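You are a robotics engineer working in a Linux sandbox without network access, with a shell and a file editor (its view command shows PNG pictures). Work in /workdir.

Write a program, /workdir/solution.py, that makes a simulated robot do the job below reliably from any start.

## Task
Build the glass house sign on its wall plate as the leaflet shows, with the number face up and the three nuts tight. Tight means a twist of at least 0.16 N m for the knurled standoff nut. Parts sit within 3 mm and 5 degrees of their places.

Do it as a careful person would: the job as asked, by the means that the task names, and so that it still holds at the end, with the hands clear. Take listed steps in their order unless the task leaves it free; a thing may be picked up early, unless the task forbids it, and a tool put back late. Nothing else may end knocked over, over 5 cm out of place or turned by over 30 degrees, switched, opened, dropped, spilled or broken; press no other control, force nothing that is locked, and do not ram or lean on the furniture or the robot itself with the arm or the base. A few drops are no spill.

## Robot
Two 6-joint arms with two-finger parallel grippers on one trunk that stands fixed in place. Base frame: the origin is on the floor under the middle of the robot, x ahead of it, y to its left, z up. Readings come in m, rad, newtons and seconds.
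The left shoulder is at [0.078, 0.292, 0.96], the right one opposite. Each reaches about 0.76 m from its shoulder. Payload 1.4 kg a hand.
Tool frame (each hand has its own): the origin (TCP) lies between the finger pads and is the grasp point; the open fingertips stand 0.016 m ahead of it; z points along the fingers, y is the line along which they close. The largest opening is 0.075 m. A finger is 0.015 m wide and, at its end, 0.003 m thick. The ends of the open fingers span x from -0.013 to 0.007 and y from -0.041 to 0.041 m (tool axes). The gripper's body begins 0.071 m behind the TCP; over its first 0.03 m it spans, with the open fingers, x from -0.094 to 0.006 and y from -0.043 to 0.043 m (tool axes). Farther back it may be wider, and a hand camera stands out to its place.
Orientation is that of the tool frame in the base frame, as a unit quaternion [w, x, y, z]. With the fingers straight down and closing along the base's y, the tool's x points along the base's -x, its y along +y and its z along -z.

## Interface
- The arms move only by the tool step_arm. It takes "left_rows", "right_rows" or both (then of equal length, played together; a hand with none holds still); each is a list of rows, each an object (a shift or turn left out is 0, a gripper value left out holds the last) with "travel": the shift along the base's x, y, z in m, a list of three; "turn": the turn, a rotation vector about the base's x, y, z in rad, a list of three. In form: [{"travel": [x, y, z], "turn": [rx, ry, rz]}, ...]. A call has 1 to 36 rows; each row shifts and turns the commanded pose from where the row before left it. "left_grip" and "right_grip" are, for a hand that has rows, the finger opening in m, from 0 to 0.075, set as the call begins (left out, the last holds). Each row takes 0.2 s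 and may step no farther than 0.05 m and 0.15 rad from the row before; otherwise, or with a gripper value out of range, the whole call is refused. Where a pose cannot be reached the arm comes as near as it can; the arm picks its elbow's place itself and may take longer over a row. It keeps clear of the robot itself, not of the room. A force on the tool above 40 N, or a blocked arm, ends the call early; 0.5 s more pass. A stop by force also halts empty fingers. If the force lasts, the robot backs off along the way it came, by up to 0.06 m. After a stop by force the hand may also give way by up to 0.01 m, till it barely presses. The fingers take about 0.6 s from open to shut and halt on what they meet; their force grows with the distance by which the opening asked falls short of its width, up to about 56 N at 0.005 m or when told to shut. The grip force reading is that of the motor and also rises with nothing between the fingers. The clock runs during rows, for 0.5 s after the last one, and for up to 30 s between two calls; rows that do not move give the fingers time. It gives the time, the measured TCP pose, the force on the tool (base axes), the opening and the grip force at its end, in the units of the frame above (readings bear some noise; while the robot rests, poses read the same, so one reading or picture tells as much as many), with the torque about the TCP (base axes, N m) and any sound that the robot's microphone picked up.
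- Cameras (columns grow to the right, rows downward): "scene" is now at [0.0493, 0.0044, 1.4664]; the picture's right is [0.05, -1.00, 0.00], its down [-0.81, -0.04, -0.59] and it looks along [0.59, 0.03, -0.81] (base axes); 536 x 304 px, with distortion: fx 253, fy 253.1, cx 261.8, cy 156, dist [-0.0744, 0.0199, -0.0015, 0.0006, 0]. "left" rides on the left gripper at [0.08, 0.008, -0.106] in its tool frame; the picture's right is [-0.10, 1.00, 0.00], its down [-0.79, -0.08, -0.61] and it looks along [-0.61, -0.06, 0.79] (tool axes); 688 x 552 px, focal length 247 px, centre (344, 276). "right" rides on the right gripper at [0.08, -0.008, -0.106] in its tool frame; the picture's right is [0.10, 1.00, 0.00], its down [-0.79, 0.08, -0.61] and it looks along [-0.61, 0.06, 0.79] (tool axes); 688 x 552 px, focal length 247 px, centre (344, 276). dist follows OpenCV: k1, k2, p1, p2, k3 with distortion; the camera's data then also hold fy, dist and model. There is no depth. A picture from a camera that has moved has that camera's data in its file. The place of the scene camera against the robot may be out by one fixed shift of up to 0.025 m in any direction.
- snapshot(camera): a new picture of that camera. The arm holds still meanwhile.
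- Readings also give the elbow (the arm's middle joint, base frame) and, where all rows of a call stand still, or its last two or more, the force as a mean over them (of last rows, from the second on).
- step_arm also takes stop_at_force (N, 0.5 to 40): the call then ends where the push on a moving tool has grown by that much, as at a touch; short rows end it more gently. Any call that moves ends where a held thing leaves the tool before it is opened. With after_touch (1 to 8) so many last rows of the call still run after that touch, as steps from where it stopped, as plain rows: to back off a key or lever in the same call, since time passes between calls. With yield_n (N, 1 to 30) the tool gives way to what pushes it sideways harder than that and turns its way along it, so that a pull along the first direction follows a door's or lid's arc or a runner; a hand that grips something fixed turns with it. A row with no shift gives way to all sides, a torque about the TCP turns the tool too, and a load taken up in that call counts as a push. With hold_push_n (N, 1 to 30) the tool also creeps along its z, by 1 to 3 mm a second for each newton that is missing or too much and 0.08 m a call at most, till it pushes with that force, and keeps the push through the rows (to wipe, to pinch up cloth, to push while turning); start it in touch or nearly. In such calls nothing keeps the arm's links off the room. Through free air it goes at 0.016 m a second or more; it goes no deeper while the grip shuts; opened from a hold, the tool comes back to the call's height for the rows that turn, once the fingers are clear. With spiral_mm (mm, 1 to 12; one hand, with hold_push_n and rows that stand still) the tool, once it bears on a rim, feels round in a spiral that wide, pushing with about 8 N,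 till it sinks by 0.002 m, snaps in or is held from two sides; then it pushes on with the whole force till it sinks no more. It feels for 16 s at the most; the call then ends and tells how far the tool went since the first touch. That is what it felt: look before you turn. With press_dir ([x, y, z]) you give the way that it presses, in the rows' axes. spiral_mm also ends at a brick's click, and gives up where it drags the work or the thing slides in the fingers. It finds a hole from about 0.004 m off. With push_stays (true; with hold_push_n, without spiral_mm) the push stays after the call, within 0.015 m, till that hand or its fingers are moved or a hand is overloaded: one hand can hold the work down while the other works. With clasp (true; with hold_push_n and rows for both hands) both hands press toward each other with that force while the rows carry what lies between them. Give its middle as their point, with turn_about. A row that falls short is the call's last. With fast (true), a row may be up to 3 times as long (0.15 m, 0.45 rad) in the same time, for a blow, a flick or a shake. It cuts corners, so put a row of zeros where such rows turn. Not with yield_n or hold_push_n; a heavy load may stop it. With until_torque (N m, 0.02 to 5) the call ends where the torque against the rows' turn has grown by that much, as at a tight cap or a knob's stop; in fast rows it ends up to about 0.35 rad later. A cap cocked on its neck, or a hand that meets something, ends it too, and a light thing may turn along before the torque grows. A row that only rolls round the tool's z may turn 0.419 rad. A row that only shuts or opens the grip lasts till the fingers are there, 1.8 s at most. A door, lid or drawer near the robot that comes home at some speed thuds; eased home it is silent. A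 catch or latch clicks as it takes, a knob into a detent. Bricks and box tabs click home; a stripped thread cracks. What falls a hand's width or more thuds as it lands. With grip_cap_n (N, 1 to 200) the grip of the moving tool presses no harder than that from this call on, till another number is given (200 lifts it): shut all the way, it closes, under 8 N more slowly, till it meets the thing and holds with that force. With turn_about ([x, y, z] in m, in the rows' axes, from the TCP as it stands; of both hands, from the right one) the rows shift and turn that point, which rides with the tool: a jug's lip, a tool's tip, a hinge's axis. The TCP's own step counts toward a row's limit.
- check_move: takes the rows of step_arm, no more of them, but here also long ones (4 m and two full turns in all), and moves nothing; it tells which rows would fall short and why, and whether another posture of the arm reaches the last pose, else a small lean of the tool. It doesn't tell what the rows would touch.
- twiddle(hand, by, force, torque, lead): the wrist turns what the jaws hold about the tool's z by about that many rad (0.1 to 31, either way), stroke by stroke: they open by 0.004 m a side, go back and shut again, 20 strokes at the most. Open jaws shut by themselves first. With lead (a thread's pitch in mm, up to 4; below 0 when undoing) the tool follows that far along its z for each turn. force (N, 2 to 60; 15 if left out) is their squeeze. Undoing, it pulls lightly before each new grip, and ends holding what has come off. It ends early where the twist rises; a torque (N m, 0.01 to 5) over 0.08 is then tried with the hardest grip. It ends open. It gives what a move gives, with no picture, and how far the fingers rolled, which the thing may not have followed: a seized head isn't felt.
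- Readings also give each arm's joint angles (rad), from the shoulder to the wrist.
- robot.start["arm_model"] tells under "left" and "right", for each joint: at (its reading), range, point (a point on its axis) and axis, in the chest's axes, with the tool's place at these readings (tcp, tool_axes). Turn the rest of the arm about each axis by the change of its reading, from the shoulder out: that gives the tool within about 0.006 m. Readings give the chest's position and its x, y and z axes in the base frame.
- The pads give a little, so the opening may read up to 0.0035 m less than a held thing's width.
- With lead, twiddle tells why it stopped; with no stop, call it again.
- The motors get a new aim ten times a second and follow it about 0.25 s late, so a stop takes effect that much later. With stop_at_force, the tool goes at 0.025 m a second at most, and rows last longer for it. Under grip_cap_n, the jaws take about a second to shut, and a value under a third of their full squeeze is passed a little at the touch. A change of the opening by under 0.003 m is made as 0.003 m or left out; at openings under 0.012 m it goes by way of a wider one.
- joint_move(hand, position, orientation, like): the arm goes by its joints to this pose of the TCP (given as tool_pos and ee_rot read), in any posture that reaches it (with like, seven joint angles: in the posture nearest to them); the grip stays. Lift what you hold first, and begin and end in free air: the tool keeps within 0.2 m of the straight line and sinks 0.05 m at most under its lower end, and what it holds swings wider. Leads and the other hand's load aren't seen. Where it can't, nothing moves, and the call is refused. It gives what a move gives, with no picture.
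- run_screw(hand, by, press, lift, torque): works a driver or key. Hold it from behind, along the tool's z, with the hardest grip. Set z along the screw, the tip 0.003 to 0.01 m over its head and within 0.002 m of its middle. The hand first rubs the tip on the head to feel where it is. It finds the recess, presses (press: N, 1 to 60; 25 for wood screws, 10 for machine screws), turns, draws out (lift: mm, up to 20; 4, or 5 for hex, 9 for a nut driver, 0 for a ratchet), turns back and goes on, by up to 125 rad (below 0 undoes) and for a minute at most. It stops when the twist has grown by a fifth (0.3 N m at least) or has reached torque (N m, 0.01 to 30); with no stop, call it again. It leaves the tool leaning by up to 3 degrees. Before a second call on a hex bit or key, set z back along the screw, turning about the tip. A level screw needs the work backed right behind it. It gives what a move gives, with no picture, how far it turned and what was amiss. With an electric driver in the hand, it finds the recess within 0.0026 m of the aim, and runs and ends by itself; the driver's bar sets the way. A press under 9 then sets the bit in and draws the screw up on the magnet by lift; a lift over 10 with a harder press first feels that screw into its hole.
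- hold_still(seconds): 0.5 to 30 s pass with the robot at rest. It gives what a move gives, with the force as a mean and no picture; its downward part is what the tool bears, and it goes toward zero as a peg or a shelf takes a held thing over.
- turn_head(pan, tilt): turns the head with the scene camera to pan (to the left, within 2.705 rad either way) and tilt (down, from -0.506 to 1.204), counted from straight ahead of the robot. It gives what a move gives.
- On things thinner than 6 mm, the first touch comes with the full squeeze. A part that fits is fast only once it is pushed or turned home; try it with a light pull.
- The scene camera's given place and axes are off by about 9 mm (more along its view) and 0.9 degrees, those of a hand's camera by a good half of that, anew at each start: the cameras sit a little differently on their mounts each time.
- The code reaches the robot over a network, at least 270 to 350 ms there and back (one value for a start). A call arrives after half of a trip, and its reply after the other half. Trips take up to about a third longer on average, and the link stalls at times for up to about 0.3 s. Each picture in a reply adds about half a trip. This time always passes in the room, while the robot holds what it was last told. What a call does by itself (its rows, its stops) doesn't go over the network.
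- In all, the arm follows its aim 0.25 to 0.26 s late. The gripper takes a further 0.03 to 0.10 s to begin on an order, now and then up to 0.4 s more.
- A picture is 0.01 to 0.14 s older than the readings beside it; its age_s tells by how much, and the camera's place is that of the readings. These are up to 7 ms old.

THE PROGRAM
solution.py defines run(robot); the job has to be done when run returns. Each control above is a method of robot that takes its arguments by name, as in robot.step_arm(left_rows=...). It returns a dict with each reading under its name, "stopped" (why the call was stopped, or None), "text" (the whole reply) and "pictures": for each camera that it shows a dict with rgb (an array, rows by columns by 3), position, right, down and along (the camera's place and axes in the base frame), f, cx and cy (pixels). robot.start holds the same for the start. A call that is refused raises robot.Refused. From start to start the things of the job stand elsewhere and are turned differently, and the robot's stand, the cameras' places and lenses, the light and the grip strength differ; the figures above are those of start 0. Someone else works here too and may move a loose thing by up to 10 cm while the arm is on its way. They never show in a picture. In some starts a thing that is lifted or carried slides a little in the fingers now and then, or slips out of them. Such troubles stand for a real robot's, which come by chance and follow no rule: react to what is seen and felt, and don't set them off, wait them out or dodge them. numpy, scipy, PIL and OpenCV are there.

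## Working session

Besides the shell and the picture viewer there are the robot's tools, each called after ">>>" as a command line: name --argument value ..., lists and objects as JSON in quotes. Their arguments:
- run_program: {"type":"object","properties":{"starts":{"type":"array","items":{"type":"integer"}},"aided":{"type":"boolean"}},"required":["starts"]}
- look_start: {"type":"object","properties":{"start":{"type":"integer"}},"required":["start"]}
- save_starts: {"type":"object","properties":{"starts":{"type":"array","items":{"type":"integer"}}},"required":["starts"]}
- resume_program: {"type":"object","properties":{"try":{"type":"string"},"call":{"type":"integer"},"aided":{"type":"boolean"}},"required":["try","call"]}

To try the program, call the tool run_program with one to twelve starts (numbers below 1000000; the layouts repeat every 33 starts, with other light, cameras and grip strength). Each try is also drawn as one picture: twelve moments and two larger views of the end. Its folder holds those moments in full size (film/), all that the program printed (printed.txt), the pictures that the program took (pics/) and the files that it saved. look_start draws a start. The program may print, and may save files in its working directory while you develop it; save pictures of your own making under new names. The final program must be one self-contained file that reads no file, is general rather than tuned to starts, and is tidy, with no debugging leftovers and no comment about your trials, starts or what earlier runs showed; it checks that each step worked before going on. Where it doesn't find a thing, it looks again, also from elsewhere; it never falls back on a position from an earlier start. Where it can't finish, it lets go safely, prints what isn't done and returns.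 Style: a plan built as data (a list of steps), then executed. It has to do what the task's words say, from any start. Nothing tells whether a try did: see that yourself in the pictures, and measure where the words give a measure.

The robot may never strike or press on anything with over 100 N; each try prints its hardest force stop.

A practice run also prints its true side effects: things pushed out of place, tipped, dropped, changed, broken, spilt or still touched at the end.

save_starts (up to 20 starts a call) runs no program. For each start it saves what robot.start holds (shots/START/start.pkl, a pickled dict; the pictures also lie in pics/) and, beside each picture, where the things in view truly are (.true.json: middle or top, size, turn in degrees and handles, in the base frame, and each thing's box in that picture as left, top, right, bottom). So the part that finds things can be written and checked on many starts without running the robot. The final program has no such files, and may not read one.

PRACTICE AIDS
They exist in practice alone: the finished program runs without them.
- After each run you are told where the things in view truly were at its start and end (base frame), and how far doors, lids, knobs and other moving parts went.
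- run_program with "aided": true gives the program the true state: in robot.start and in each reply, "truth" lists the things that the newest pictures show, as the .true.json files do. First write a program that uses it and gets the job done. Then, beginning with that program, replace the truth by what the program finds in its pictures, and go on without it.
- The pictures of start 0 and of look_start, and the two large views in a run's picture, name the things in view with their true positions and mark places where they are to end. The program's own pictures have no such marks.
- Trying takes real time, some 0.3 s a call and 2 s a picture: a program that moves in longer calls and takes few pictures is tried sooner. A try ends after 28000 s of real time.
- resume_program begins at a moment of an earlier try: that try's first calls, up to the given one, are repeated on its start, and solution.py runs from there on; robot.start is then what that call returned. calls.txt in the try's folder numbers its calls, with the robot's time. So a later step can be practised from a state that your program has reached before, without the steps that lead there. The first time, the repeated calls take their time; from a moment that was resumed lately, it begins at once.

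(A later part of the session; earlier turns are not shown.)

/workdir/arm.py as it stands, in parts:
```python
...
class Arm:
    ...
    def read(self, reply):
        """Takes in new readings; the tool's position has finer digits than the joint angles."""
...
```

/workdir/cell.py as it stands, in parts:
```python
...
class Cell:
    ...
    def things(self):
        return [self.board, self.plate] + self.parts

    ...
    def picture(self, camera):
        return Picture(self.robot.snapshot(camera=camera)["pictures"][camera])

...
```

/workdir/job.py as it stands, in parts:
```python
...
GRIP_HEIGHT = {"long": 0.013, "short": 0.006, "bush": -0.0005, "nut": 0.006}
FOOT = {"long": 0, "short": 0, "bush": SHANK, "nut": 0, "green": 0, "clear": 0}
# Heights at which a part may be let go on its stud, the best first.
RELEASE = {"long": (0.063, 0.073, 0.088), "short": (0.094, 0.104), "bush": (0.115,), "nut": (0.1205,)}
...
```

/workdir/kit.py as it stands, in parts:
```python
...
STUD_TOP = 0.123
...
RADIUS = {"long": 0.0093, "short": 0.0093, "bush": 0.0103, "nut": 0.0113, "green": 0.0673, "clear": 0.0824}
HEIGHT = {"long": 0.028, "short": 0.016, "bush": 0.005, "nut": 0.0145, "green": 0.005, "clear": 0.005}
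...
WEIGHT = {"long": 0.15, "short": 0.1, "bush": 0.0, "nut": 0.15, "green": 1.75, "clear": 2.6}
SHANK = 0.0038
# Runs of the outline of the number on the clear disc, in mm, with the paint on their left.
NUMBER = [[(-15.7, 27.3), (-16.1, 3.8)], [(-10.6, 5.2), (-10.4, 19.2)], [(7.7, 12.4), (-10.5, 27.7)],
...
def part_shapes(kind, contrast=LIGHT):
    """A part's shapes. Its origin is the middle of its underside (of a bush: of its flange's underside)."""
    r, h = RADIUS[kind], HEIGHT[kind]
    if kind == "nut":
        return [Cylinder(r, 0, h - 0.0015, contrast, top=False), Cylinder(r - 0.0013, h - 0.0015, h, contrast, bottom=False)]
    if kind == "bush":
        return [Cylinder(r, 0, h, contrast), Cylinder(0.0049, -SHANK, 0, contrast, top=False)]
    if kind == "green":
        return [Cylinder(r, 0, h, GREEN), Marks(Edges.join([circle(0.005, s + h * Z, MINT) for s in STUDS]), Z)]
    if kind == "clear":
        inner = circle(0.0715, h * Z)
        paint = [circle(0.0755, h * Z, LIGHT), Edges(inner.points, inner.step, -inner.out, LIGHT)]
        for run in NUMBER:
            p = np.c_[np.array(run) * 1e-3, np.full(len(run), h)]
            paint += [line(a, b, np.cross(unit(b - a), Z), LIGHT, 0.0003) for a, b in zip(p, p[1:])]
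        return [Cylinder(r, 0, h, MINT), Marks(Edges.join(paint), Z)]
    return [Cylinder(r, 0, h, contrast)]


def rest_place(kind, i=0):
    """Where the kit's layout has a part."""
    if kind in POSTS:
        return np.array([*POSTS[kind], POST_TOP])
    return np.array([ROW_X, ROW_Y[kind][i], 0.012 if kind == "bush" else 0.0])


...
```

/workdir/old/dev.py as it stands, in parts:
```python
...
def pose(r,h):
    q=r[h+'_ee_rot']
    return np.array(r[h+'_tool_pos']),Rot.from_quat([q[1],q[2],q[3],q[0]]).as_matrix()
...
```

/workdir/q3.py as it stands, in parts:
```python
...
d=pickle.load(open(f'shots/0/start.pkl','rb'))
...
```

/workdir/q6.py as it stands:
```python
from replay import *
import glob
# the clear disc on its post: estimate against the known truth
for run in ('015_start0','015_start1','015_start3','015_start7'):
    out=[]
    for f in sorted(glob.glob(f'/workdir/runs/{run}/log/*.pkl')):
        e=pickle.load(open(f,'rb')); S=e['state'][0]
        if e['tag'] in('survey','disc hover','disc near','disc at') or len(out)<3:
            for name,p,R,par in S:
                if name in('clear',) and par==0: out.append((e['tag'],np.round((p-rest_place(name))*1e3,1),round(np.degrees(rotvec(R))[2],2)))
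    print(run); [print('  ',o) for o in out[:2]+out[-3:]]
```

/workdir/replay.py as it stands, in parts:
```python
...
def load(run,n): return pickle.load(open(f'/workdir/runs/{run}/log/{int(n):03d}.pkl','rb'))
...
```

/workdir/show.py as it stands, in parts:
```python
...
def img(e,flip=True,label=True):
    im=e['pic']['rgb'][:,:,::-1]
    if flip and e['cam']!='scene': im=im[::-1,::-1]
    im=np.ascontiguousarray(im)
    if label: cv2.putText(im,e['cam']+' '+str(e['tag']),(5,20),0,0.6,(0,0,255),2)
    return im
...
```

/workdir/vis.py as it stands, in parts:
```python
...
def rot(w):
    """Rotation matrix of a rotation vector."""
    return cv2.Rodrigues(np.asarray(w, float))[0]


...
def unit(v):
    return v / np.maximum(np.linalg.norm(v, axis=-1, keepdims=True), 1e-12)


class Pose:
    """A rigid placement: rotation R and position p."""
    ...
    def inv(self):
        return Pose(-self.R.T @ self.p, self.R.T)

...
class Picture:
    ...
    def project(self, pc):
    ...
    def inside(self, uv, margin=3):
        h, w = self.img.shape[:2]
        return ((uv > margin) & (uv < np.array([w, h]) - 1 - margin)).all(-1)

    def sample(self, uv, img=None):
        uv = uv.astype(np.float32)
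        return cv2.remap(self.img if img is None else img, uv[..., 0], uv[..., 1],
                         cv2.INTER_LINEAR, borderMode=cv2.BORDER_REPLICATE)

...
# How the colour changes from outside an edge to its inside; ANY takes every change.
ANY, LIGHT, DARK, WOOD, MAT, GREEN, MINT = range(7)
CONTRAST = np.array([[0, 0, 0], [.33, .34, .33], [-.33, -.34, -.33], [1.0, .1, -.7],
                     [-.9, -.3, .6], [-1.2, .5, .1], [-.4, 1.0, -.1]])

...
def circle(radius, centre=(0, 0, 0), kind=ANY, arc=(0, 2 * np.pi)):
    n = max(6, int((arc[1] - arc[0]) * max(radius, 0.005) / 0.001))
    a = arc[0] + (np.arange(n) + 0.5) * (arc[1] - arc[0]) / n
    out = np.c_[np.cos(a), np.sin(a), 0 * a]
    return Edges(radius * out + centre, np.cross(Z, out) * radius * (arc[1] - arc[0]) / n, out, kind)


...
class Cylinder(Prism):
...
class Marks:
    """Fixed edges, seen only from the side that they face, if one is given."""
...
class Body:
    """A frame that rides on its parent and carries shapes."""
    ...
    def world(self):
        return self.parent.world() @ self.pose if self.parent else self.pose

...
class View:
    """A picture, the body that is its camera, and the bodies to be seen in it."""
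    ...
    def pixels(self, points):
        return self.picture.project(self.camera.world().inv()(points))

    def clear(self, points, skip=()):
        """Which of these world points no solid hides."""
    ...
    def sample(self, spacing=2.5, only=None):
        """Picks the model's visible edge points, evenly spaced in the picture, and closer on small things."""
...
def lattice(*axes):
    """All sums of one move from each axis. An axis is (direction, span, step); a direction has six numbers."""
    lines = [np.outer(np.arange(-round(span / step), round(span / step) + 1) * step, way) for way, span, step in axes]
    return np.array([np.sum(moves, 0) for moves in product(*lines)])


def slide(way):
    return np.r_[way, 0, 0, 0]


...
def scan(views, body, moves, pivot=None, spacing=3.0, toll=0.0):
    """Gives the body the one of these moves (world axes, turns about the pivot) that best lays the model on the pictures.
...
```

```bash
cd /workdir; ls runs/018*; cat runs/018*/dev.txt | cut -c1-220 | tail -80; cat runs/019_start4/dev.txt | cut -c1-200 | tail -30
```

```text
calls.txt
ck_seated0.pkl
dev.txt
film
film.png
log
pics
printed.txt
solution.py
look#147 nut | right [0.2 0.0 0.0 ; 0.0 -0.0 -0.1] 0.68
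  settle right [-0.6 0.2 -0.5]
stroke 16 miss [0.7 -0.2 0.5] [-1.3 -0.8 -1.6] hand -80 nut -79 lag 0.5 z 124 est 117.2 T -0.02 [0.   0.01 0.07] F [ 0.5 -1.3 -0.3] grip 0.0224 10.4 t 800.7
  settle right [-0.0 -0.2 -0.8]
stroke 17 miss [0.0 0.1 0.8] [-0.8 -0.9 0.3] hand -80 nut -81 lag 0.4 z 124 est 117.2 T -0.04 [ 0.07 -0.02  0.16] F [-5.  -4.3 -1.8] grip 0.022 7.2 t 809.5
  settle right [-0.2 -0.2 -0.7]
stroke 18 miss [0.2 0.2 0.7] [-1.7 -0.8 -1.7] hand -80 nut -76 lag 0.2 z 124 est 117.2 T -0.04 [ 0.06 -0.07  0.06] F [-6.9 -7.3 -0.3] grip 0.0217 6.2 t 817.9
  settle right [-0.7 0.5 0.7]
stroke 19 miss [0.7 -0.6 -0.7] [-1.0 -0.5 -3.2] hand -79 nut -71 lag 0.6 z 124 est 117.2 T -0.09 [0.02 0.   0.13] F [-4.4 -6.  -0.8] grip 0.0217 6.4 t 826.9
look#148 nut | right [0.1 0.4 0.1 ; -0.0 0.0 0.1] 0.68
  settle right [-0.5 0.4 -1.7]
stroke 20 miss [0.4 -0.3 1.7] [-0.2 -0.8 0.3] hand -80 nut -72 lag 0.6 z 124 est 116.3 T -0.12 [0.07 0.01 0.1 ] F [-3.3 -3.4  0.8] grip 0.0217 4.1 t 838.1
  settle right [-0.3 1.3 0.5]
stroke 21 miss [0.3 -1.3 -0.5] [-1.2 -0.8 -1.1] hand -80 nut -72 lag 0.3 z 123 est 116.3 T -0.11 [ 0.06 -0.03  0.09] F [-7.  -8.1 -1.5] grip 0.0217 5.3 t 847.0
  settle right [1.2 -0.6 -0.2]
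stroke 22 miss [-1.2 0.6 0.2] [-1.1 -0.6 -2.5] hand -80 nut -71 lag 0.4 z 123 est 116.3 T -0.07 [0.12 0.01 0.15] F [ -9.9 -10.5  -0.7] grip 0.0217 4.1 t 857.9
  settle right [-0.1 -0.6 0.3]
stroke 23 miss [0.1 0.6 -0.3] [-1.6 -0.7 -3.0] hand -80 nut -73 lag 0.5 z 123 est 116.3 T -0.07 [0.04 0.02 0.08] F [-2.9 -5.1 -0.7] grip 0.0217 6.0 t 868.2
look#149 nut | right [-0.2 -0.1 0.2 ; -0.0 -0.0 0.0] 0.67
  settle right [0.2 0.3 -0.7]
stroke 24 miss [-0.3 -0.2 0.7] [-0.4 -0.8 -1.5] hand -81 nut -72 lag 0.2 z 123 est 115.6 T -0.11 [ 0.15 -0.05  0.16] F [ -9.4 -10.8  -0.6] grip 0.0217 5.7 t 879.7
  settle right [-0.7 -0.3 0.3]
stroke 25 miss [0.7 0.3 -0.3] [-1.0 -0.5 -1.7] hand -80 nut -72 lag 0.2 z 123 est 115.6 T -0.09 [0.1  0.   0.13] F [-9.5 -9.2 -2.4] grip 0.0217 5.9 t 888.8
  settle right [-1.1 0.3 -0.7]
   !! 900.7 ['stopped in row 15 (right hand): the torque grew by the amount asked; the commanded pose is now the measured one']
stroke 26 miss [1.2 -0.3 0.7] [0.2 -1.7 -0.3] hand -79 nut -67 lag 0.0 z 122 est 115.6 T -0.06 [-0.05 -0.01 -0.04] F [4.  4.5 0.8] grip 0.022 7.7 t 900.7
=== seated0: calls 528 sim 902.4 real 1612 cpu 10 move 1587 pic 15/10
look#150 nut | right [0.4 -0.6 -1.0 ; -0.0 -0.0 -0.1] 0.60
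  settle right [0.2 -0.8 1.0]
cap 8 grip 0.0224 8.4 T -0.14 [-0.05  0.02  0.  ]
  step 4 hand -4.5 nut 0.0 lag 0.6 T [-0.01  0.16  0.11] F [6.8 2.2 1.3] true [13  0 87] y-90 t0
  step 8 hand -8.3 nut 0.0 lag 0.7 T [0.09 0.   0.1 ] F [-2.8 -1.5 -0.4] true [13  0 87] y-90 t0
  step 12 hand -12.5 nut 0.0 lag 0.5 T [ 0.16 -0.08  0.09] F [-5.6 -3.2  0.1] true [13  0 87] y-90 t0
  step 16 hand -16.3 nut 0.0 lag 0.7 T [-0.02  0.    0.07] F [ 4.8  2.4 -0.6] true [13  0 87] y-90 t0
  step 20 hand -20.4 nut 0.0 lag 0.7 T [-0.04  0.09  0.06] F [ 0.8  0.7 -1.1] true [13  0 87] y-90 t0
  step 24 hand -24.3 nut 0.0 lag 0.6 T [ 0.   -0.07  0.16] F [-0.4 -2.  -1.1] true [13  0 87] y-90 t0
  step 28 hand -28.0 nut 0.0 lag 1.0 T [ 0.03 -0.11  0.12] F [-1.4 -1.3 -1.1] true [13  0 87] y-90 t0
  step 32 hand -32.1 nut -2.0 lag 0.9 T [-0.04 -0.09  0.12] F [-2.  -1.9  0.3] true [13  0 87] y-90 t0
  step 36 hand -36.4 nut -3.0 lag 0.9 T [-0.03  0.01  0.13] F [5.1 2.  0. ] true [13  0 87] y-90 t0
  step 40 hand -40.2 nut -4.0 lag 0.9 T [ 0.05 -0.08  0.24] F [-5.6 -5.6 -1. ] true [13  0 87] y-90 t0
look#151 nut | right [0.9 -1.2 0.8 ; 0.1 -0.0 -0.2] 0.61
  settle right [-0.3 0.3 -0.2]
cap 15 grip 0.022 14.0 T -0.04 [-0.06  0.08 -0.02]
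  step 4 hand -4.4 nut -2.0 lag 0.4 T [-0.06  0.09  0.17] F [6.9 1.8 1.2] true [13  0 87] y-90 t0
  step 8 hand -8.1 nut -3.0 lag 0.8 T [-0.02  0.14  0.08] F [10.9  4.9  1.2] true [13  0 87] y-90 t0
  step 12 hand -12.3 nut -3.0 lag 0.7 T [-0.1   0.1   0.18] F [6.3 1.9 1.3] true [13  0 87] y-90 t0
  step 16 hand -15.8 nut -3.0 lag 0.9 T [-0.02  0.05  0.13] F [1.1 0.8 1.2] true [13  0 87] y-90 t0
  step 20 hand -19.7 nut -3.0 lag 0.9 T [-0.1   0.07  0.12] F [ 0.9 -0.2  2. ] true [13  0 87] y-90 t0
  step 24 hand -24.0 nut -3.0 lag 0.6 T [ 0.09 -0.14  0.1 ] F [-6.1 -4.5  0.3] true [13  0 87] y-90 t0
  step 28 hand -27.9 nut -3.0 lag 0.4 T [-0.05  0.04  0.09] F [5.3 2.8 0.8] true [13  0 87] y-90 t0
  step 32 hand -31.9 nut -3.0 lag 0.5 T [ 0.07 -0.08  0.22] F [-8.7 -7.4 -0.1] true [13  0 87] y-91 t0
  step 36 hand -35.9 nut -5.0 lag 0.8 T [ 0.05 -0.09  0.12] F [-1.9 -2.4 -0.4] true [13  0 87] y-91 t0
  step 40 hand -39.5 nut -6.0 lag 1.1 T [-0.02 -0.03  0.13] F [-1.4 -1.  -0.2] true [13  0 87] y-91 t0
look#152 nut | right [0.0 1.2 -0.4 ; 0.1 0.0 0.4] 0.61
  settle right [0.5 -0.7 -0.8]
cap 30 grip 0.0213 28.0 T -0.06 [-0.01 -0.06  0.  ]
  step 4 hand -4.5 nut -4.0 lag 0.6 T [-0.03  0.1   0.26] F [6.5 2.9 0.7] true [12  0 87] y-91 t0
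  step 8 hand -8.0 nut -7.0 lag 1.2 T [-0.06  0.2   0.15] F [10.2  5.2  0.6] true [12  0 87] y-91 t0
  step 12 hand -11.5 nut -10.0 lag 1.7 T [-0.09 -0.08  0.24] F [ 1.1 -1.6  1.5] true [12  0 87] y-91 t0
  step 16 hand -15.6 nut -14.0 lag 1.6 T [-0.02  0.01  0.27] F [2.6 1.2 2. ] true [12  0 87] y-91 t0
  step 20 hand -19.3 nut -16.0 lag 2.1 T [-0.01 -0.09  0.32] F [-2.9 -2.   0.2] true [12  0 87] y-91 t0
  step 24 hand -23.4 nut -16.0 lag 1.8 T [0.07 0.07 0.27] F [-0.8 -2.3  1.3] true [12  0 87] y-91 t0
  step 28 hand -27.3 nut -16.0 lag 1.8 T [ 0.1  -0.07  0.34] F [-8.9 -7.1  0.1] true [12  0 87] y-91 t0
  step 32 hand -32.3 nut -16.0 lag 1.3 T [-0.01  0.07  0.22] F [-2.5 -2.3  0.4] true [12  0 87] y-91 t0
  step 36 hand -36.6 nut -16.0 lag 1.0 T [-0.05  0.02  0.18] F [ 0.2 -1.5  0.4] true [12  0 87] y-91 t0
  step 40 hand -40.7 nut -16.0 lag 0.7 T [ 0.03 -0.03  0.21] F [-8.9 -8.2  0.6] true [12  0 87] y-91 t0
look#153 nut | right [-0.6 -0.5 -0.5 ; -0.0 0.1 0.2] 0.65
  settle right [-1.0 -0.1 0.5]
cap 200 grip 0.0217 59.0 T -0.12 [ 0.   -0.06 -0.04]
  step 4 hand -3.9 nut 0.0 lag 1.0 T [-0.04  0.2   0.28] F [11.3  4.   0. ] true [12  0 87] y-91 t0
  step 8 hand -7.7 nut 0.0 lag 1.0 T [-0.04  0.13  0.14] F [10.   4.7  1.1] true [12  0 87] y-91 t0
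  step 12 hand -11.6 nut 0.0 lag 1.1 T [-0.04 -0.13  0.15] F [1.4 0.4 0.2] true [12  0 87] y-91 t0
  step 16 hand -15.0 nut -1.0 lag 1.8 T [-0.07 -0.01  0.27] F [5. 2. 1.] true [13  0 87] y-92 t0
  step 20 hand -18.5 nut -4.0 lag 2.3 T [-0.16  0.12  0.27] F [4.1 2.7 2.7] true [13  0 87] y-92 t0
  step 24 hand -22.3 nut -7.0 lag 2.6 T [0.05 0.05 0.43] F [4.4 1.3 0.4] true [13  0 87] y-92 t0
  step 28 hand -26.3 nut -10.0 lag 2.6 T [0.05 0.07 0.48] F [ 3.6  0.4 -0.6] true [13  0 87] y-92 t0
  step 32 hand -30.4 nut -13.0 lag 2.8 T [ 0.12 -0.03  0.5 ] F [-0.4 -3.  -0.1] true [13  0 87] y-92 t0
  step 36 hand -34.0 nut -16.0 lag 3.1 T [0.01 0.01 0.54] F [ 0.1 -2.5 -0.6] true [13  0 87] y-92 t0
  step 40 hand -37.7 nut -18.0 lag 3.2 T [-0.13  0.13  0.54] F [ 7.5  2.5 -0.4] true [12  0 87] y-92 t0
look#154 nut done | right [0.6 -1.2 -0.2 ; 0.1 0.0 0.1] 0.63
look#2 survey | left [-0.4 -0.1 -1.2 ; 0.1 0.1 0.1] 0.80 | right [-3.9 -7.1 -1.9 ; 0.1 -0.7 0.8] 0.80
look#3 hover | long [0.3 -0.2 0.0 ; -0.0 0.0 0.0] 0.90 | left [4.7 -1.3 -1.1 ; -0.1 0.2 0.2] 0.77
look#4 grasp | left [1.0 -0.4 0.7 ; 0.0 -0.1 -0.2] 0.74
  settle left [-1.2 2.0 -8.2] [-0.1 0.0 -0.5]
  grasp miss [-0.4 0.0 -1.1]  opening 0.0185 15.1
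drop long [-83.6 93.9 136.9]
   !! 41.4 ['heard: thud']
look#5 hover | short [0.1 -0.3 -0.0 ; -0.0 0.0 0.0] 0.86 | right [1.5 -1.5 -1.6 ; 0.2 0.2 0.5] 0.77
look#6 grasp | right [3.3 -1.6 -0.0 ; -0.1 -0.4 -0.2] 0.75
  settle right [-1.8 2.1 -5.1] [-2.0 2.4 -1.3] [-2.5 0.9 -1.4] [0.4 -1.0 -0.1]
  grasp miss [-0.5 1.7 -0.8]  opening 0.0178 10.0
drop short [-37.6 -33.8 148.5]
   !! 61.1 ['heard: thud']
look#7 hover | bush [0.4 -0.3 -0.0 ; 0.0 -0.0 -0.0] 0.98 | right [1.9 -0.3 -0.5 ; 0.0 -0.2 -0.1] 0.74
look#8 grasp | right [1.7 -0.4 0.5 ; -0.0 -0.1 -0.3] 0.68
  settle right [-2.3 -0.6 -7.5] [-0.9 0.1 -2.6] [-0.4 0.5 0.2]
  grasp miss [-0.0 -0.2 -0.9]  opening 0.0201 14.9
drop bush [-71.5 -48.9 157.2]
   !! 77.2 ['heard: thud']
  moved nut [3.0 0.0 -0.0 ; 0.0 0.0 0.0]
look#9 hover | nut [2.9 0.1 -0.0 ; 0.0 0.0 0.0] 0.86 | right [3.8 0.9 -0.7 ; 0.6 0.1 0.2] 0.72
look#10 grasp | right [0.4 -0.6 0.5 ; 0.1 -0.1 -0.0] 0.60
trouble nut the nut is not where it was
look#11 outlook | left [0.3 -1.6 0.9 ; -0.1 -0.1 -0.0] 0.78 | right [-0.5 1.1 1.3 ; -0.0 -0.3 0.0] 0.82
Traceback (most recent call last):
  File "solution.py", line 36, in run
    q = t["centre"] - STATE["C"]
                      ~~~~~^^^^^
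KeyError: 'C'
```

View /workdir/start0/pics/000_scene.png

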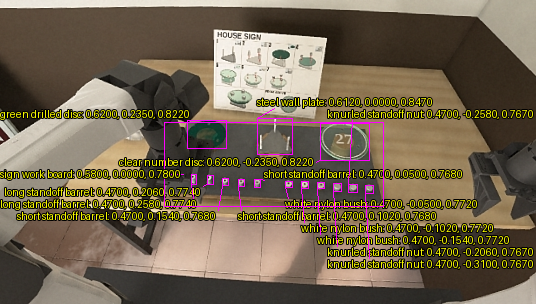

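```bash
cd /workdir; export OMP_NUM_THREADS=1; python replay.py 019_start4 2 1 100 f 1 9 10; cat runs/018_start1/solution.py
```

```text
import os
os.environ["OMP_NUM_THREADS"] = "1"
import sys, traceback, pickle
sys.path.insert(0, "/workdir")
from job import *


def resume(robot, run, name):
    c, st = pickle.load(open(f"/workdir/runs/{run}/ck_{name}.pkl", "rb"))
    c.robot = Spy(robot)
    STATE.update(st)
    for a in c.arms:
        a.aim = a.aim + getattr(a, "bias", 0)
    return c


def nut_test(c, stud, spins, crack):
    nut = next(p for p in c.parts if p.name == "nut" and getattr(p, "stud", None) == stud)
    arm, pitch, first, last = c.plan_strokes(nut)
    note("strokes", arm.side, pitch, first, last)
    other = c.other(arm)
    mid = (first + last) / 2
    at = lambda y: c.at_nut(nut, pitch, y, y)[0]

    def tr():
        T = min((t for t in STATE["truth"] if "nut" in t["name"]), key=lambda t: np.linalg.norm(t["centre"] - STATE["C"] - STUDS[stud] - 0.125 * Z))
        assert np.linalg.norm((T["centre"] - STATE["C"] - STUDS[stud])[:2]) < 0.005
        return T["yaw"], T["centre"][2] - 0.76

    def yaw():
        return np.degrees(np.arctan2(arm.tool.pose.R[1, 2], arm.tool.pose.R[0, 2]))

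    def lag():
        return np.degrees(arm.nominal(arm.q)[0].minus(arm.nominal(arm.aim)[0])[5])

    def look():
        nut.doubt = nut.doubt + spread([0, 0, 1], 0)
        c.look([arm], tag="nut")
    c.travel({arm: shifted(at(mid), 0.025 * Z), other: c.park(other)}, {arm: AJAR})
    c.settle(arm, shifted(at(mid), 0.02 * Z), 0.002)
    look()
    c.move(arm, straight(arm.tool.pose, at(mid)), gain=0.7)
    look()
    c.settle(arm, at(mid), 0.0015)
    c.grip(arm, 0.026)
    note("opening", arm.opening)
    for k in range(24):
        y0, _ = tr()
        par = spins[k % len(spins)]
        c.spin(arm, nut, pitch, mid, 1, *par)
        y1, z = tr()
        turned = (y1 - y0 - 30) % -360 + 30
        note(f"spin {k} {par} nut {turned:.0f} z {z * 1e3:.0f} est {nut.pose.p[2] * 1e3:.1f} miss {fmt(arm.tool.pose(APEX) - at(mid)(APEX))} t {STATE['reply']['time']} {truth(c, c.plate)}")
        if k % 4 == 3:
            look()
        if z < 0.1232 and turned > -10:
            break
        if k == 5 and z > 0.1275:
            break
    for k in range(32):
        c.move(arm, c.at_nut(nut, pitch, yaw(), first)[1:], grip=AJAR, pause=3, pace=0.045, gain=0.5)
        if k % 4 == 0:
            look()
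        c.settle(arm, at(first), 0.003)
        m0 = arm.tool.pose(APEX) - at(first)(APEX)
        assert np.abs(m0).max() < 0.005
        y0, _ = tr()
        h0, t0 = yaw(), arm.torque[2]
        ok = c.move(arm, c.at_nut(nut, pitch, first, last)[1:], grip=0, pause=4, pace=0.045, grip_cap_n=8, **(dict(until_torque=0.1) if nut.pose.p[2] < 0.1165 else {}))
        y1, z = tr()
        turned = (y1 - y0 - 10) % -360 + 10
        note(f"stroke {k} miss {fmt(m0)} {fmt(arm.tool.pose(APEX) - at(first)(APEX))} hand {yaw() - h0:.0f} nut {turned:.0f} lag {lag():.1f} z {z * 1e3:.0f} est {nut.pose.p[2] * 1e3:.1f} T {t0} {arm.torque} F {arm.force} grip {arm.opening} {STATE['reply'][arm.side + '_gripper_force']} t {STATE['reply']['time']}")
        if z < 0.1232 and (not ok or turned > -30):
            break
    c.grip(arm, AJAR)
    checkpoint(c, f"seated{stud}")
    for cap in crack:
        c.move(arm, c.at_nut(nut, pitch, yaw(), mid + 25), grip=AJAR, pause=3, pace=0.045, gain=0.5)
        look()
        c.settle(arm, at(mid + 25), 0.0015)
        t0 = arm.torque[2]
        c.grip(arm, 0, wait=5, grip_cap_n=cap)
        y0, h0 = tr()[0], yaw()
        note("cap", cap, "grip", arm.opening, STATE['reply'][arm.side + '_gripper_force'], "T", t0, arm.torque)
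        for a in range(0, 40, 4):
            c.move(arm, [at(mid + 21 - a)])
            note(f"  step {a + 4} hand {yaw() - h0:.1f} nut {(tr()[0] - y0 - 10) % -360 + 10:.1f} lag {lag():.1f} T {arm.torque} F {arm.force} {truth(c, c.plate)}")
    c.grip(arm, AJAR)
    c.move(arm, straight(arm.tool.pose, arm.eased(shifted(arm.tool.pose, 0.025 * Z), arm.tool.pose.p)))
    c.look([arm], tag="nut done")


def run(robot):
    c = resume(robot, "016_start1", "14")
    try:
        nut_test(c, 0, [(0.009, 0.005, 0.007), (0.009, 0.008, 0.007), (0.011, 0.008, 0.012), (0.009, 0.011, 0.01)], (8, 15, 30, 200))
    except Exception:
        note(traceback.format_exc())
```

View /workdir/tmp/a.png

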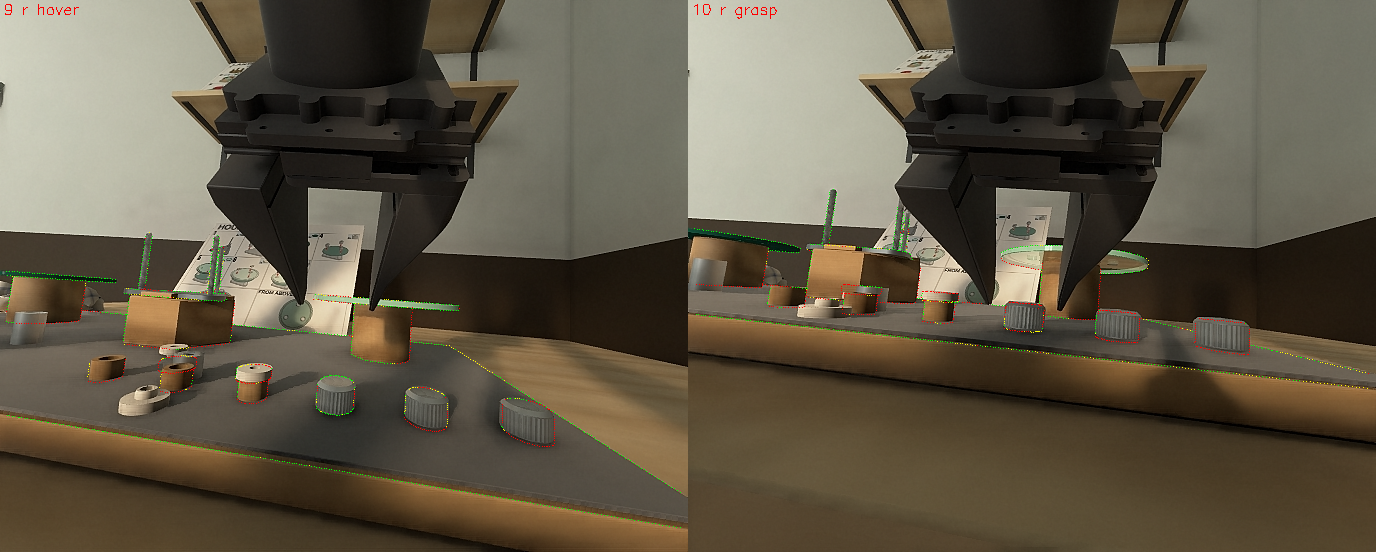

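```bash
cd /workdir; export OMP_NUM_THREADS=1; grep -E "lies|drop|trouble" runs/019_start2/dev.txt runs/019_start26/dev.txt | cut -c6-120; python replay.py 019_start2 3 1 100 f 0 23 24 26
```

```text
019_start2/dev.txt:drop long [-104.6 140.5 138.1]
019_start2/dev.txt:drop short [1.5 16.0 147.1]
019_start2/dev.txt:drop bush [-73.8 -1.7 155.3]
019_start2/dev.txt:drop nut [-13.1 -70.2 145.6]
019_start2/dev.txt:   lies long standoff barrel [-104.0 138.0 14.0] 0 0.0
019_start2/dev.txt:   lies short standoff barrel [1.0 15.0 64.0] 0 0.0
019_start2/dev.txt:   lies white nylon bush [-73.0 -1.0 4.0] 0 -1.0
019_start2/dev.txt:   lies knurled standoff nut [-14.0 -69.0 7.0] 0 0.0
019_start2/dev.txt:drop nut [-125.7 -245.8 62.6]
019_start2/dev.txt:drop bush [-22.6 -40.6 157.4]
019_start2/dev.txt:drop short [-105.8 86.5 80.4]
019_start2/dev.txt:drop long [-66.9 128.4 138.8]
019_start2/dev.txt:   lies long standoff barrel [-104.0 138.0 14.0] 0 0.0
019_start2/dev.txt:   lies short standoff barrel [1.0 15.0 64.0] 0 0.0
019_start2/dev.txt:   lies white nylon bush [-73.0 -1.0 4.0] 0 -1.0
019_start2/dev.txt:   lies long standoff barrel [-86.0 145.0 9.0] 90 34.0
019_start2/dev.txt:   lies short standoff barrel [-106.0 85.0 8.0] 0 2.0
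019_start2/dev.txt:   lies white nylon bush [41.0 -59.0 4.0] 0 107.0
019_start2/dev.txt:   lies knurled standoff nut [-14.0 -69.0 7.0] 0 0.0
019_start2/dev.txt:   lies knurled standoff nut [-126.0 -245.0 7.0] 0 1.0
019_start26/dev.txt:drop long [-110.5 154.9 139.0]
019_start26/dev.txt:drop short [-125.1 50.1 112.0]
019_start26/dev.txt:drop bush [-78.3 -49.7 156.6]
019_start26/dev.txt:drop nut [-71.5 -114.6 145.4]
019_start26/dev.txt:   lies long standoff barrel [-95.0 127.0 9.0] 90 83.0
019_start26/dev.txt:   lies short standoff barrel [-125.0 50.0 8.0] 0 0.0
019_start26/dev.txt:   lies white nylon bush [-76.0 -50.0 4.0] 0 0.0
019_start26/dev.txt:   lies knurled standoff nut [-71.0 -115.0 7.0] 0 -1.0
019_start26/dev.txt:drop nut [-79.6 -150.7 146.4]
019_start26/dev.txt:drop bush [-102.6 -84.0 94.3]
019_start26/dev.txt:drop short [-39.1 -25.8 150.3]
019_start26/dev.txt:drop long [-82.6 158.9 137.6]
019_start26/dev.txt:   lies long standoff barrel [-95.0 127.0 9.0] 90 83.0
019_start26/dev.txt:   lies short standoff barrel [-125.0 50.0 8.0] 0 0.0
019_start26/dev.txt:   lies white nylon bush [-75.0 -66.0 4.0] 0 -25.0
019_start26/dev.txt:   lies long standoff barrel [-83.0 157.0 14.0] 0 1.0
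019_start26/dev.txt:   lies short standoff barrel [-112.0 -49.0 9.0] 90 -9.0
019_start26/dev.txt:   lies white nylon bush [-75.0 -92.0 4.0] 180 140.0
019_start26/dev.txt:   lies knurled standoff nut [-71.0 -115.0 7.0] 0 -1.0
019_start26/dev.txt:   lies knurled standoff nut [-80.0 -152.0 7.0] 0 -6.0
```

View /workdir/tmp/a.png

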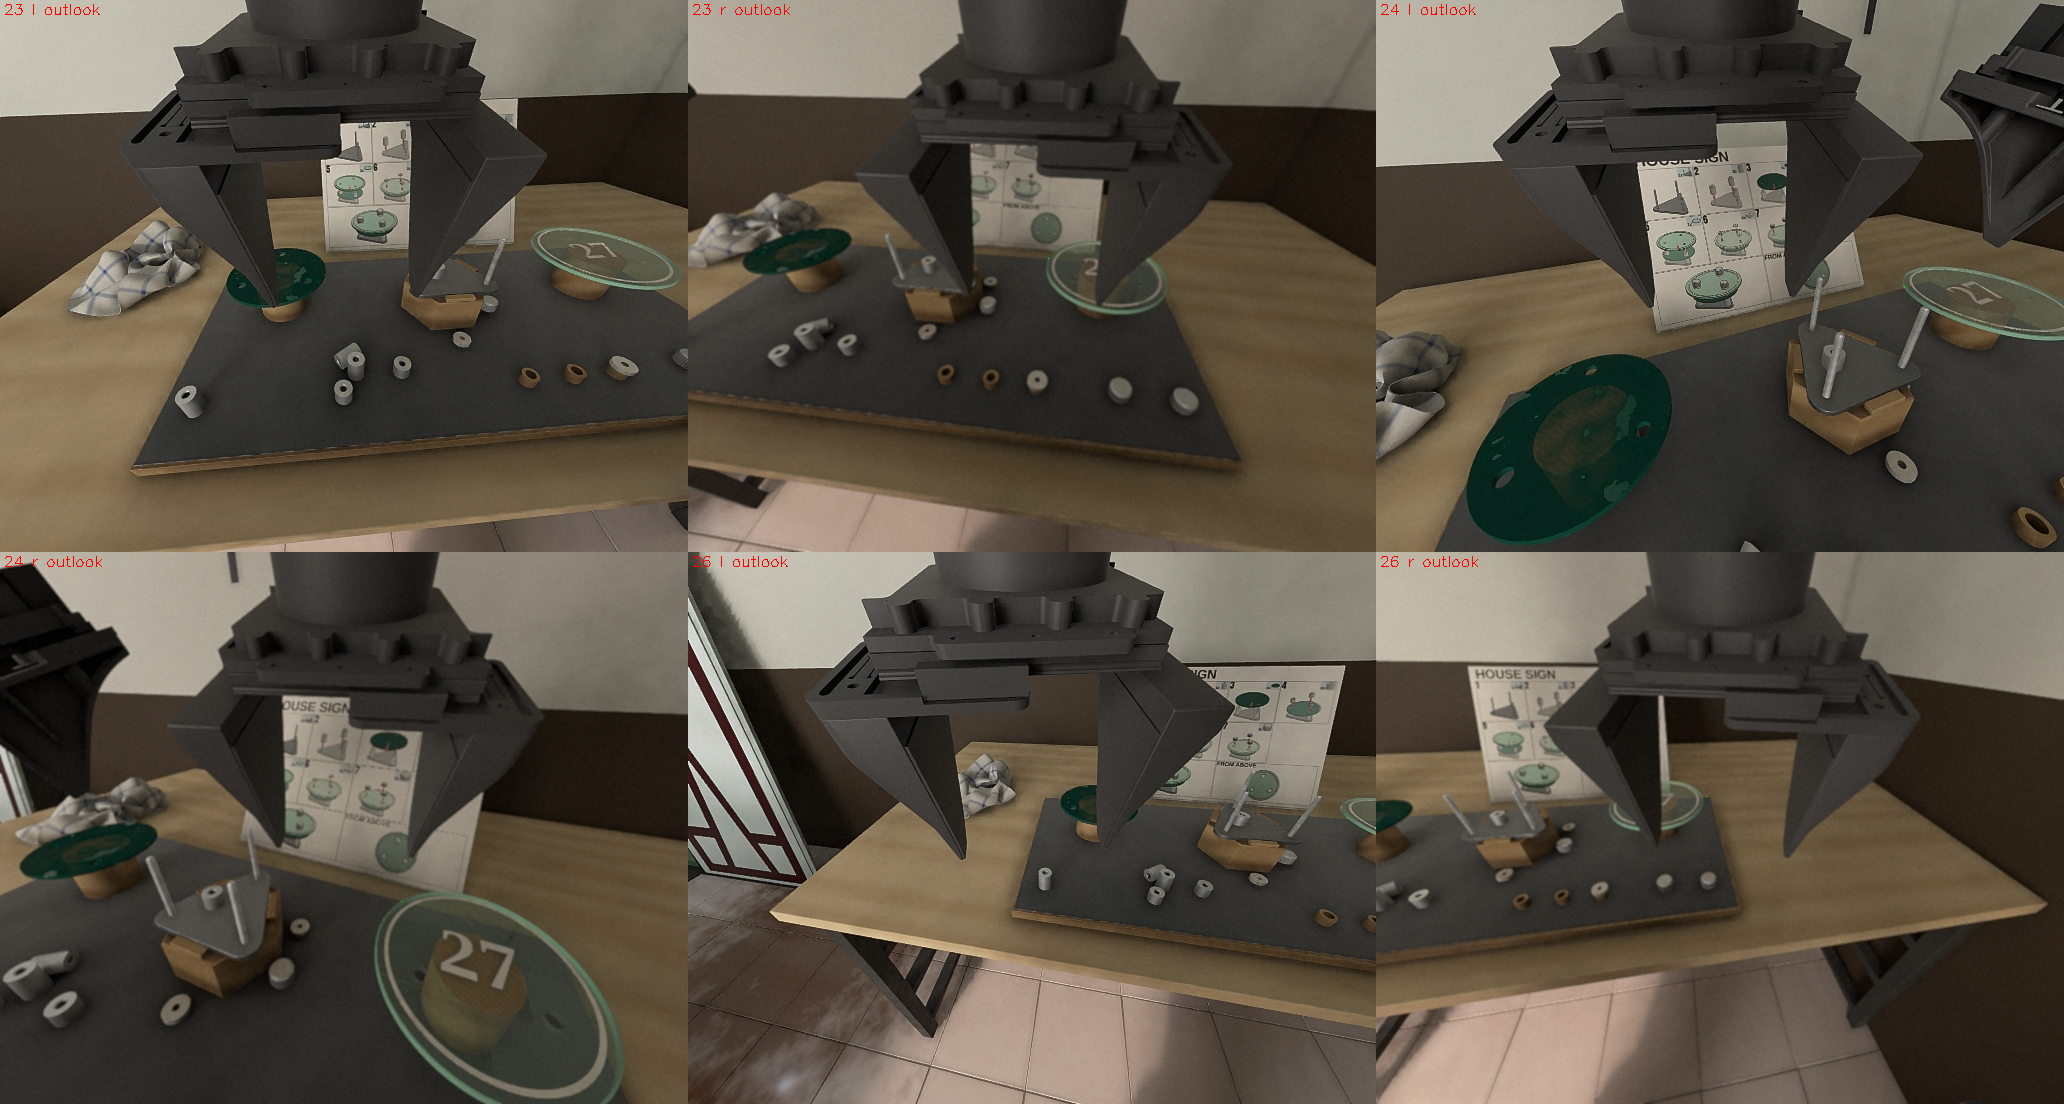

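```bash
cd /workdir; mkdir -p old/v3; cp vis.py kit.py arm.py cell.py job.py devlog.py old/v3/; rm -f q1.py q3.py q4.py q5.py q6.py x1.py feas.py
cat > find.py <<'EOF'
from kit import *


def supports(things):
    """Points on the table and on the tops of the things, with room above them for a small part."""
    grid = np.array(list(product(np.arange(-0.33, 0.2, 0.004), np.arange(-0.52, 0.52, 0.004), [0])))
    solids = [(body.world(), shape) for body in things if body.name not in SMALL and abs(body.world().R[2, 2]) > 0.99
              for shape in body.solids()]
    points = []
    for place, shape in solids:
        top = place(shape.cloud)[:, 2].max()
        level = things[0].pose(grid) * [1, 1, 0] + top * Z
        if top < things[0].pose.p[2] + STUD_TOP - 0.005:
            points.append(level[depth(shape, place.inv()(level - 0.002 * Z)) < 0])
    points = np.concatenate(points)
    for place, shape in solids:
        points = points[depth(shape, place.inv()(points + 0.008 * Z)) > 0.004]
    return points


def depth(solid, points):
    return (points @ solid.planes[:, :3].T + solid.planes[:, 3]).max(1)


def paleness(view, points):
    """How much paler a part's width of the picture is at these points than round them; nan where they are not in view."""
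    cam, blue = view.camera.world(), view.picture.img[..., 2]
    pc = cam.inv()(points)
    uv, size = view.picture.project(pc), 0.01 * view.picture.f[0] / np.maximum(pc[:, 2], 0.02)
    seen = (pc[:, 2] > 0.05) & view.picture.inside(uv, 10)
    seen[seen] = view.clear(points[seen])
    for body in view.bodies:
        if body.name in SMALL and body.parent is not None:
            seen &= np.linalg.norm(uv - view.pixels(body.world()(HEIGHT[body.name] / 2 * Z)), axis=1) > 1.2 * size
    result = np.full(len(points), np.nan)
    uv, size, pc = uv[seen], size[seen], pc[seen]
    if seen.any():
        right = unit(np.cross(pc, Y))
        around = np.array([np.cos(a) * right + np.sin(a) * np.cross(unit(pc), right) for a in np.arange(12) * np.pi / 6]).transpose(1, 0, 2)
        soft = cv2.GaussianBlur(blue, (0, 0), 1.5)
        inner, outer = (np.concatenate([view.picture.sample(view.picture.project(pc[i:i + 30000, None] + r * around[i:i + 30000]), soft)
                                        for i in range(0, len(pc), 30000)]) for r in (0.0055, 0.02))
        inner, outer = inner.mean(1), np.sort(outer, 1)[:, 7]
        result[seen] = (inner - outer) / (0.1 + inner + outer)
    return result


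def blobs(views, points, count):
    """The points at which the pictures agree best on a pale thing that the model lacks."""
    pale = np.array([paleness(view, points + 0.008 * Z) for view in views])
    score = np.nansum(np.clip(pale, -0.1, 0.15), 0) / (np.isfinite(pale).sum(0) + 1)
    found = []
    for _ in range(count):
        found.append((points[score.argmax()], score.max()))
        score[np.linalg.norm(points - found[-1][0], axis=1) < 0.016] = -1
    return found


def rest_poses(kind, point, turns):
    """The ways in which a small part may rest on a point."""
    h, both_ways = HEIGHT[kind], kind in ("bush", "nut")
    poses = [Pose(point + FOOT[kind] * Z)] + [Pose(point + h * Z, rot(np.pi * X))] * both_ways
    for angle in np.arange(0, np.pi * (1 + both_ways), np.pi / turns):
        R = rot(angle * Z) @ rot(np.pi / 2 * Y)
        poses.append(Pose(point + RADIUS[kind] * Z - h / 2 * R[:, 2], R))
    return poses


def match(views, kind, pose, span, step, contrast):
    """Slides a part from this pose to where it best fits the pictures. Returns the evidence for it, and its pose."""
    body = Body(kind, pose, None, part_shapes(kind, contrast) + bore_marks(kind))
    views = [View(view.picture, view.camera, view.bodies + [body]) for view in views]
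    score = scan(views, body, lattice((slide(X), span, step), (slide(Y), span, step)), spacing=1)
    return (score - 0.3) * sum(len(view.uv) for view in views), score, body.pose
EOF
python - <<'EOF'
import re
s=open('/workdir/kit.py').read()
s=s.replace('''SHANK = 0.0038
''','''SMALL = ("long", "short", "bush", "nut")
# How far a part's foot reaches under its origin.
FOOT = {"long": 0, "short": 0, "bush": 0.0038, "nut": 0, "green": 0, "clear": 0}
''').replace('Cylinder(0.0049, -SHANK, 0','Cylinder(0.0049, -FOOT[kind], 0').replace('''def rest_place(''','''def bore_marks(kind):
    """The dark mouths of a small part's bore; a nut is closed at its top."""
    ends = [(-FOOT[kind], -Z)] + [(HEIGHT[kind], Z)] * (kind != "nut")
    return [Marks(circle(0.0034, z * Z, DARK), way) for z, way in ends]


def rest_place(''')
open('/workdir/kit.py','w').write(s)
s=open('/workdir/job.py').read()
s=s.replace('''FOOT = {"long": 0, "short": 0, "bush": SHANK, "nut": 0, "green": 0, "clear": 0}
''','')
open('/workdir/job.py','w').write(s)
s=open('/workdir/vis.py').read()
s=s.replace("ANY, LIGHT, DARK, WOOD, MAT, GREEN, MINT = range(7)","ANY, LIGHT, DARK, WOOD, MAT, GREEN, MINT, PALE = range(8)").replace("[-.4, 1.0, -.1]])","[-.4, 1.0, -.1], [-.2, .2, 1.0]])")
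open('/workdir/vis.py','w').write(s)
EOF
cat > t_find.py <<'EOF'
import sys,time
from replay import *
from find import *
def getviews(run,ns):
    V=[]
    for n in ns:
        e=load(run,n); B,v=views(e); V+=v
    return e,B,V
for run,C in (('019_start2',(.55,0,.76)),('019_start26',(.5,.1,.76))):
  for ns in ((11,),(11,12),(23,),(23,24),(23,24,25,26)):
    e,B,V=getviews(run,ns)
    t=time.time(); P=supports(B[:-4]); t1=time.time(); F=blobs(V,P,14); t2=time.time()
    T=[t for t in load(run,ns[0])['truth'] if any(k in t['name'] for k in ('barrel','bush','nut'))]
    out=[]
    for p,s in F:
        q=B[0].pose.inv()(p); d=[np.linalg.norm((t['centre']-np.array(C)-q)[:2]) for t in T]; i=np.argmin(d)
        out.append('%.0f:%s'%(s*1e3,(T[i]['name'].split()[0][:2]+'%.0f'%(d[i]*1e3)) if d[i]<0.016 else '(%d,%d,%d)'%tuple(q*1e3)))
    print(run,ns,len(P),'%.1f %.1f'%(t1-t,t2-t1),*out)
EOF
export OMP_NUM_THREADS=1; python t_find.py
```

```text
019_start2 (11,) 33120 0.2 0.4 100:wh9 100:wh9 100:kn9 100:kn11 96:lo12 90:(-113,108,-1) 90:(-113,-107,-1) 90:sh13 83:(166,464,-20) 83:(2,200,64) 81:(-113,-159,-1) 80:sh13 79:wh10 76:kn11
019_start2 (11, 12) 33123 0.1 0.6 120:wh9 120:wh9 112:kn9 112:kn11 109:sh5 100:sh13 100:kn13 100:(130,448,-20) 100:(146,444,-20) 100:(162,440,-20) 98:wh10 97:(158,460,-20) 90:(-113,-107,-1) 90:sh13
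019_start2 (23,) 33120 0.1 0.3 100:sh8 100:sh8 100:lo8 100:wh9 100:wh9 100:kn9 100:kn11 92:lo3 90:lo12 87:wh10 87:(-113,-159,-1) 84:(2,200,64) 78:(170,464,-20) 75:wh7
019_start2 (23, 24) 33122 0.1 0.5 120:wh9 120:wh9 112:sh8 112:sh8 112:lo8 112:kn9 112:kn11 106:sh5 106:(170,444,-20) 100:kn13 100:wh5 100:(130,448,-20) 100:(146,440,-20) 100:(146,456,-20)
019_start2 (23, 24, 25, 26) 33122 0.1 1.1 133:wh6 131:sh11 129:lo12 129:kn8 126:sh9 120:kn8 115:(170,444,-20) 114:kn9 112:(138,444,-20) 112:(154,440,-20) 107:wh6 106:(86,248,-1) 102:wh13 100:lo10
019_start26 (11,) 33116 0.1 0.4 100:sh9 100:sh7 100:(-113,-107,-1) 100:lo7 100:wh10 100:kn7 100:wh8 100:kn10 99:(-25,-35,55) 98:lo14 94:wh12 90:sh12 88:(166,460,-20) 86:(74,-227,65)
019_start26 (11, 12) 33118 0.1 0.6 120:wh10 120:kn7 120:wh8 112:sh9 112:sh7 112:lo5 111:wh12 110:kn10 100:wh16 100:(134,444,-20) 100:(146,456,-20) 100:(150,440,-20) 100:(162,452,-20) 99:sh13
019_start26 (23,) 33123 0.2 0.4 100:sh15 100:sh9 100:sh7 100:sh4 100:lo11 100:kn10 100:lo7 100:wh14 100:wh11 100:wh7 100:kn7 100:kn7 100:wh11 100:kn10
019_start26 (23, 24) 33122 0.2 0.5 120:sh4 120:wh7 120:wh9 120:kn7 120:wh8 112:sh9 112:sh7 112:lo12 112:kn10 112:kn7 112:lo10 108:sh10 107:kn10 105:(170,496,-20)
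019_start26 (23, 24, 25, 26) 33122 0.2 1.2 133:kn8 133:wh3 133:wh10 131:sh10 131:lo5 130:wh8 129:sh5 125:kn6 112:(138,444,-20) 112:(158,444,-20) 106:(82,240,-1) 100:sh10 100:lo10 99:sh8
```

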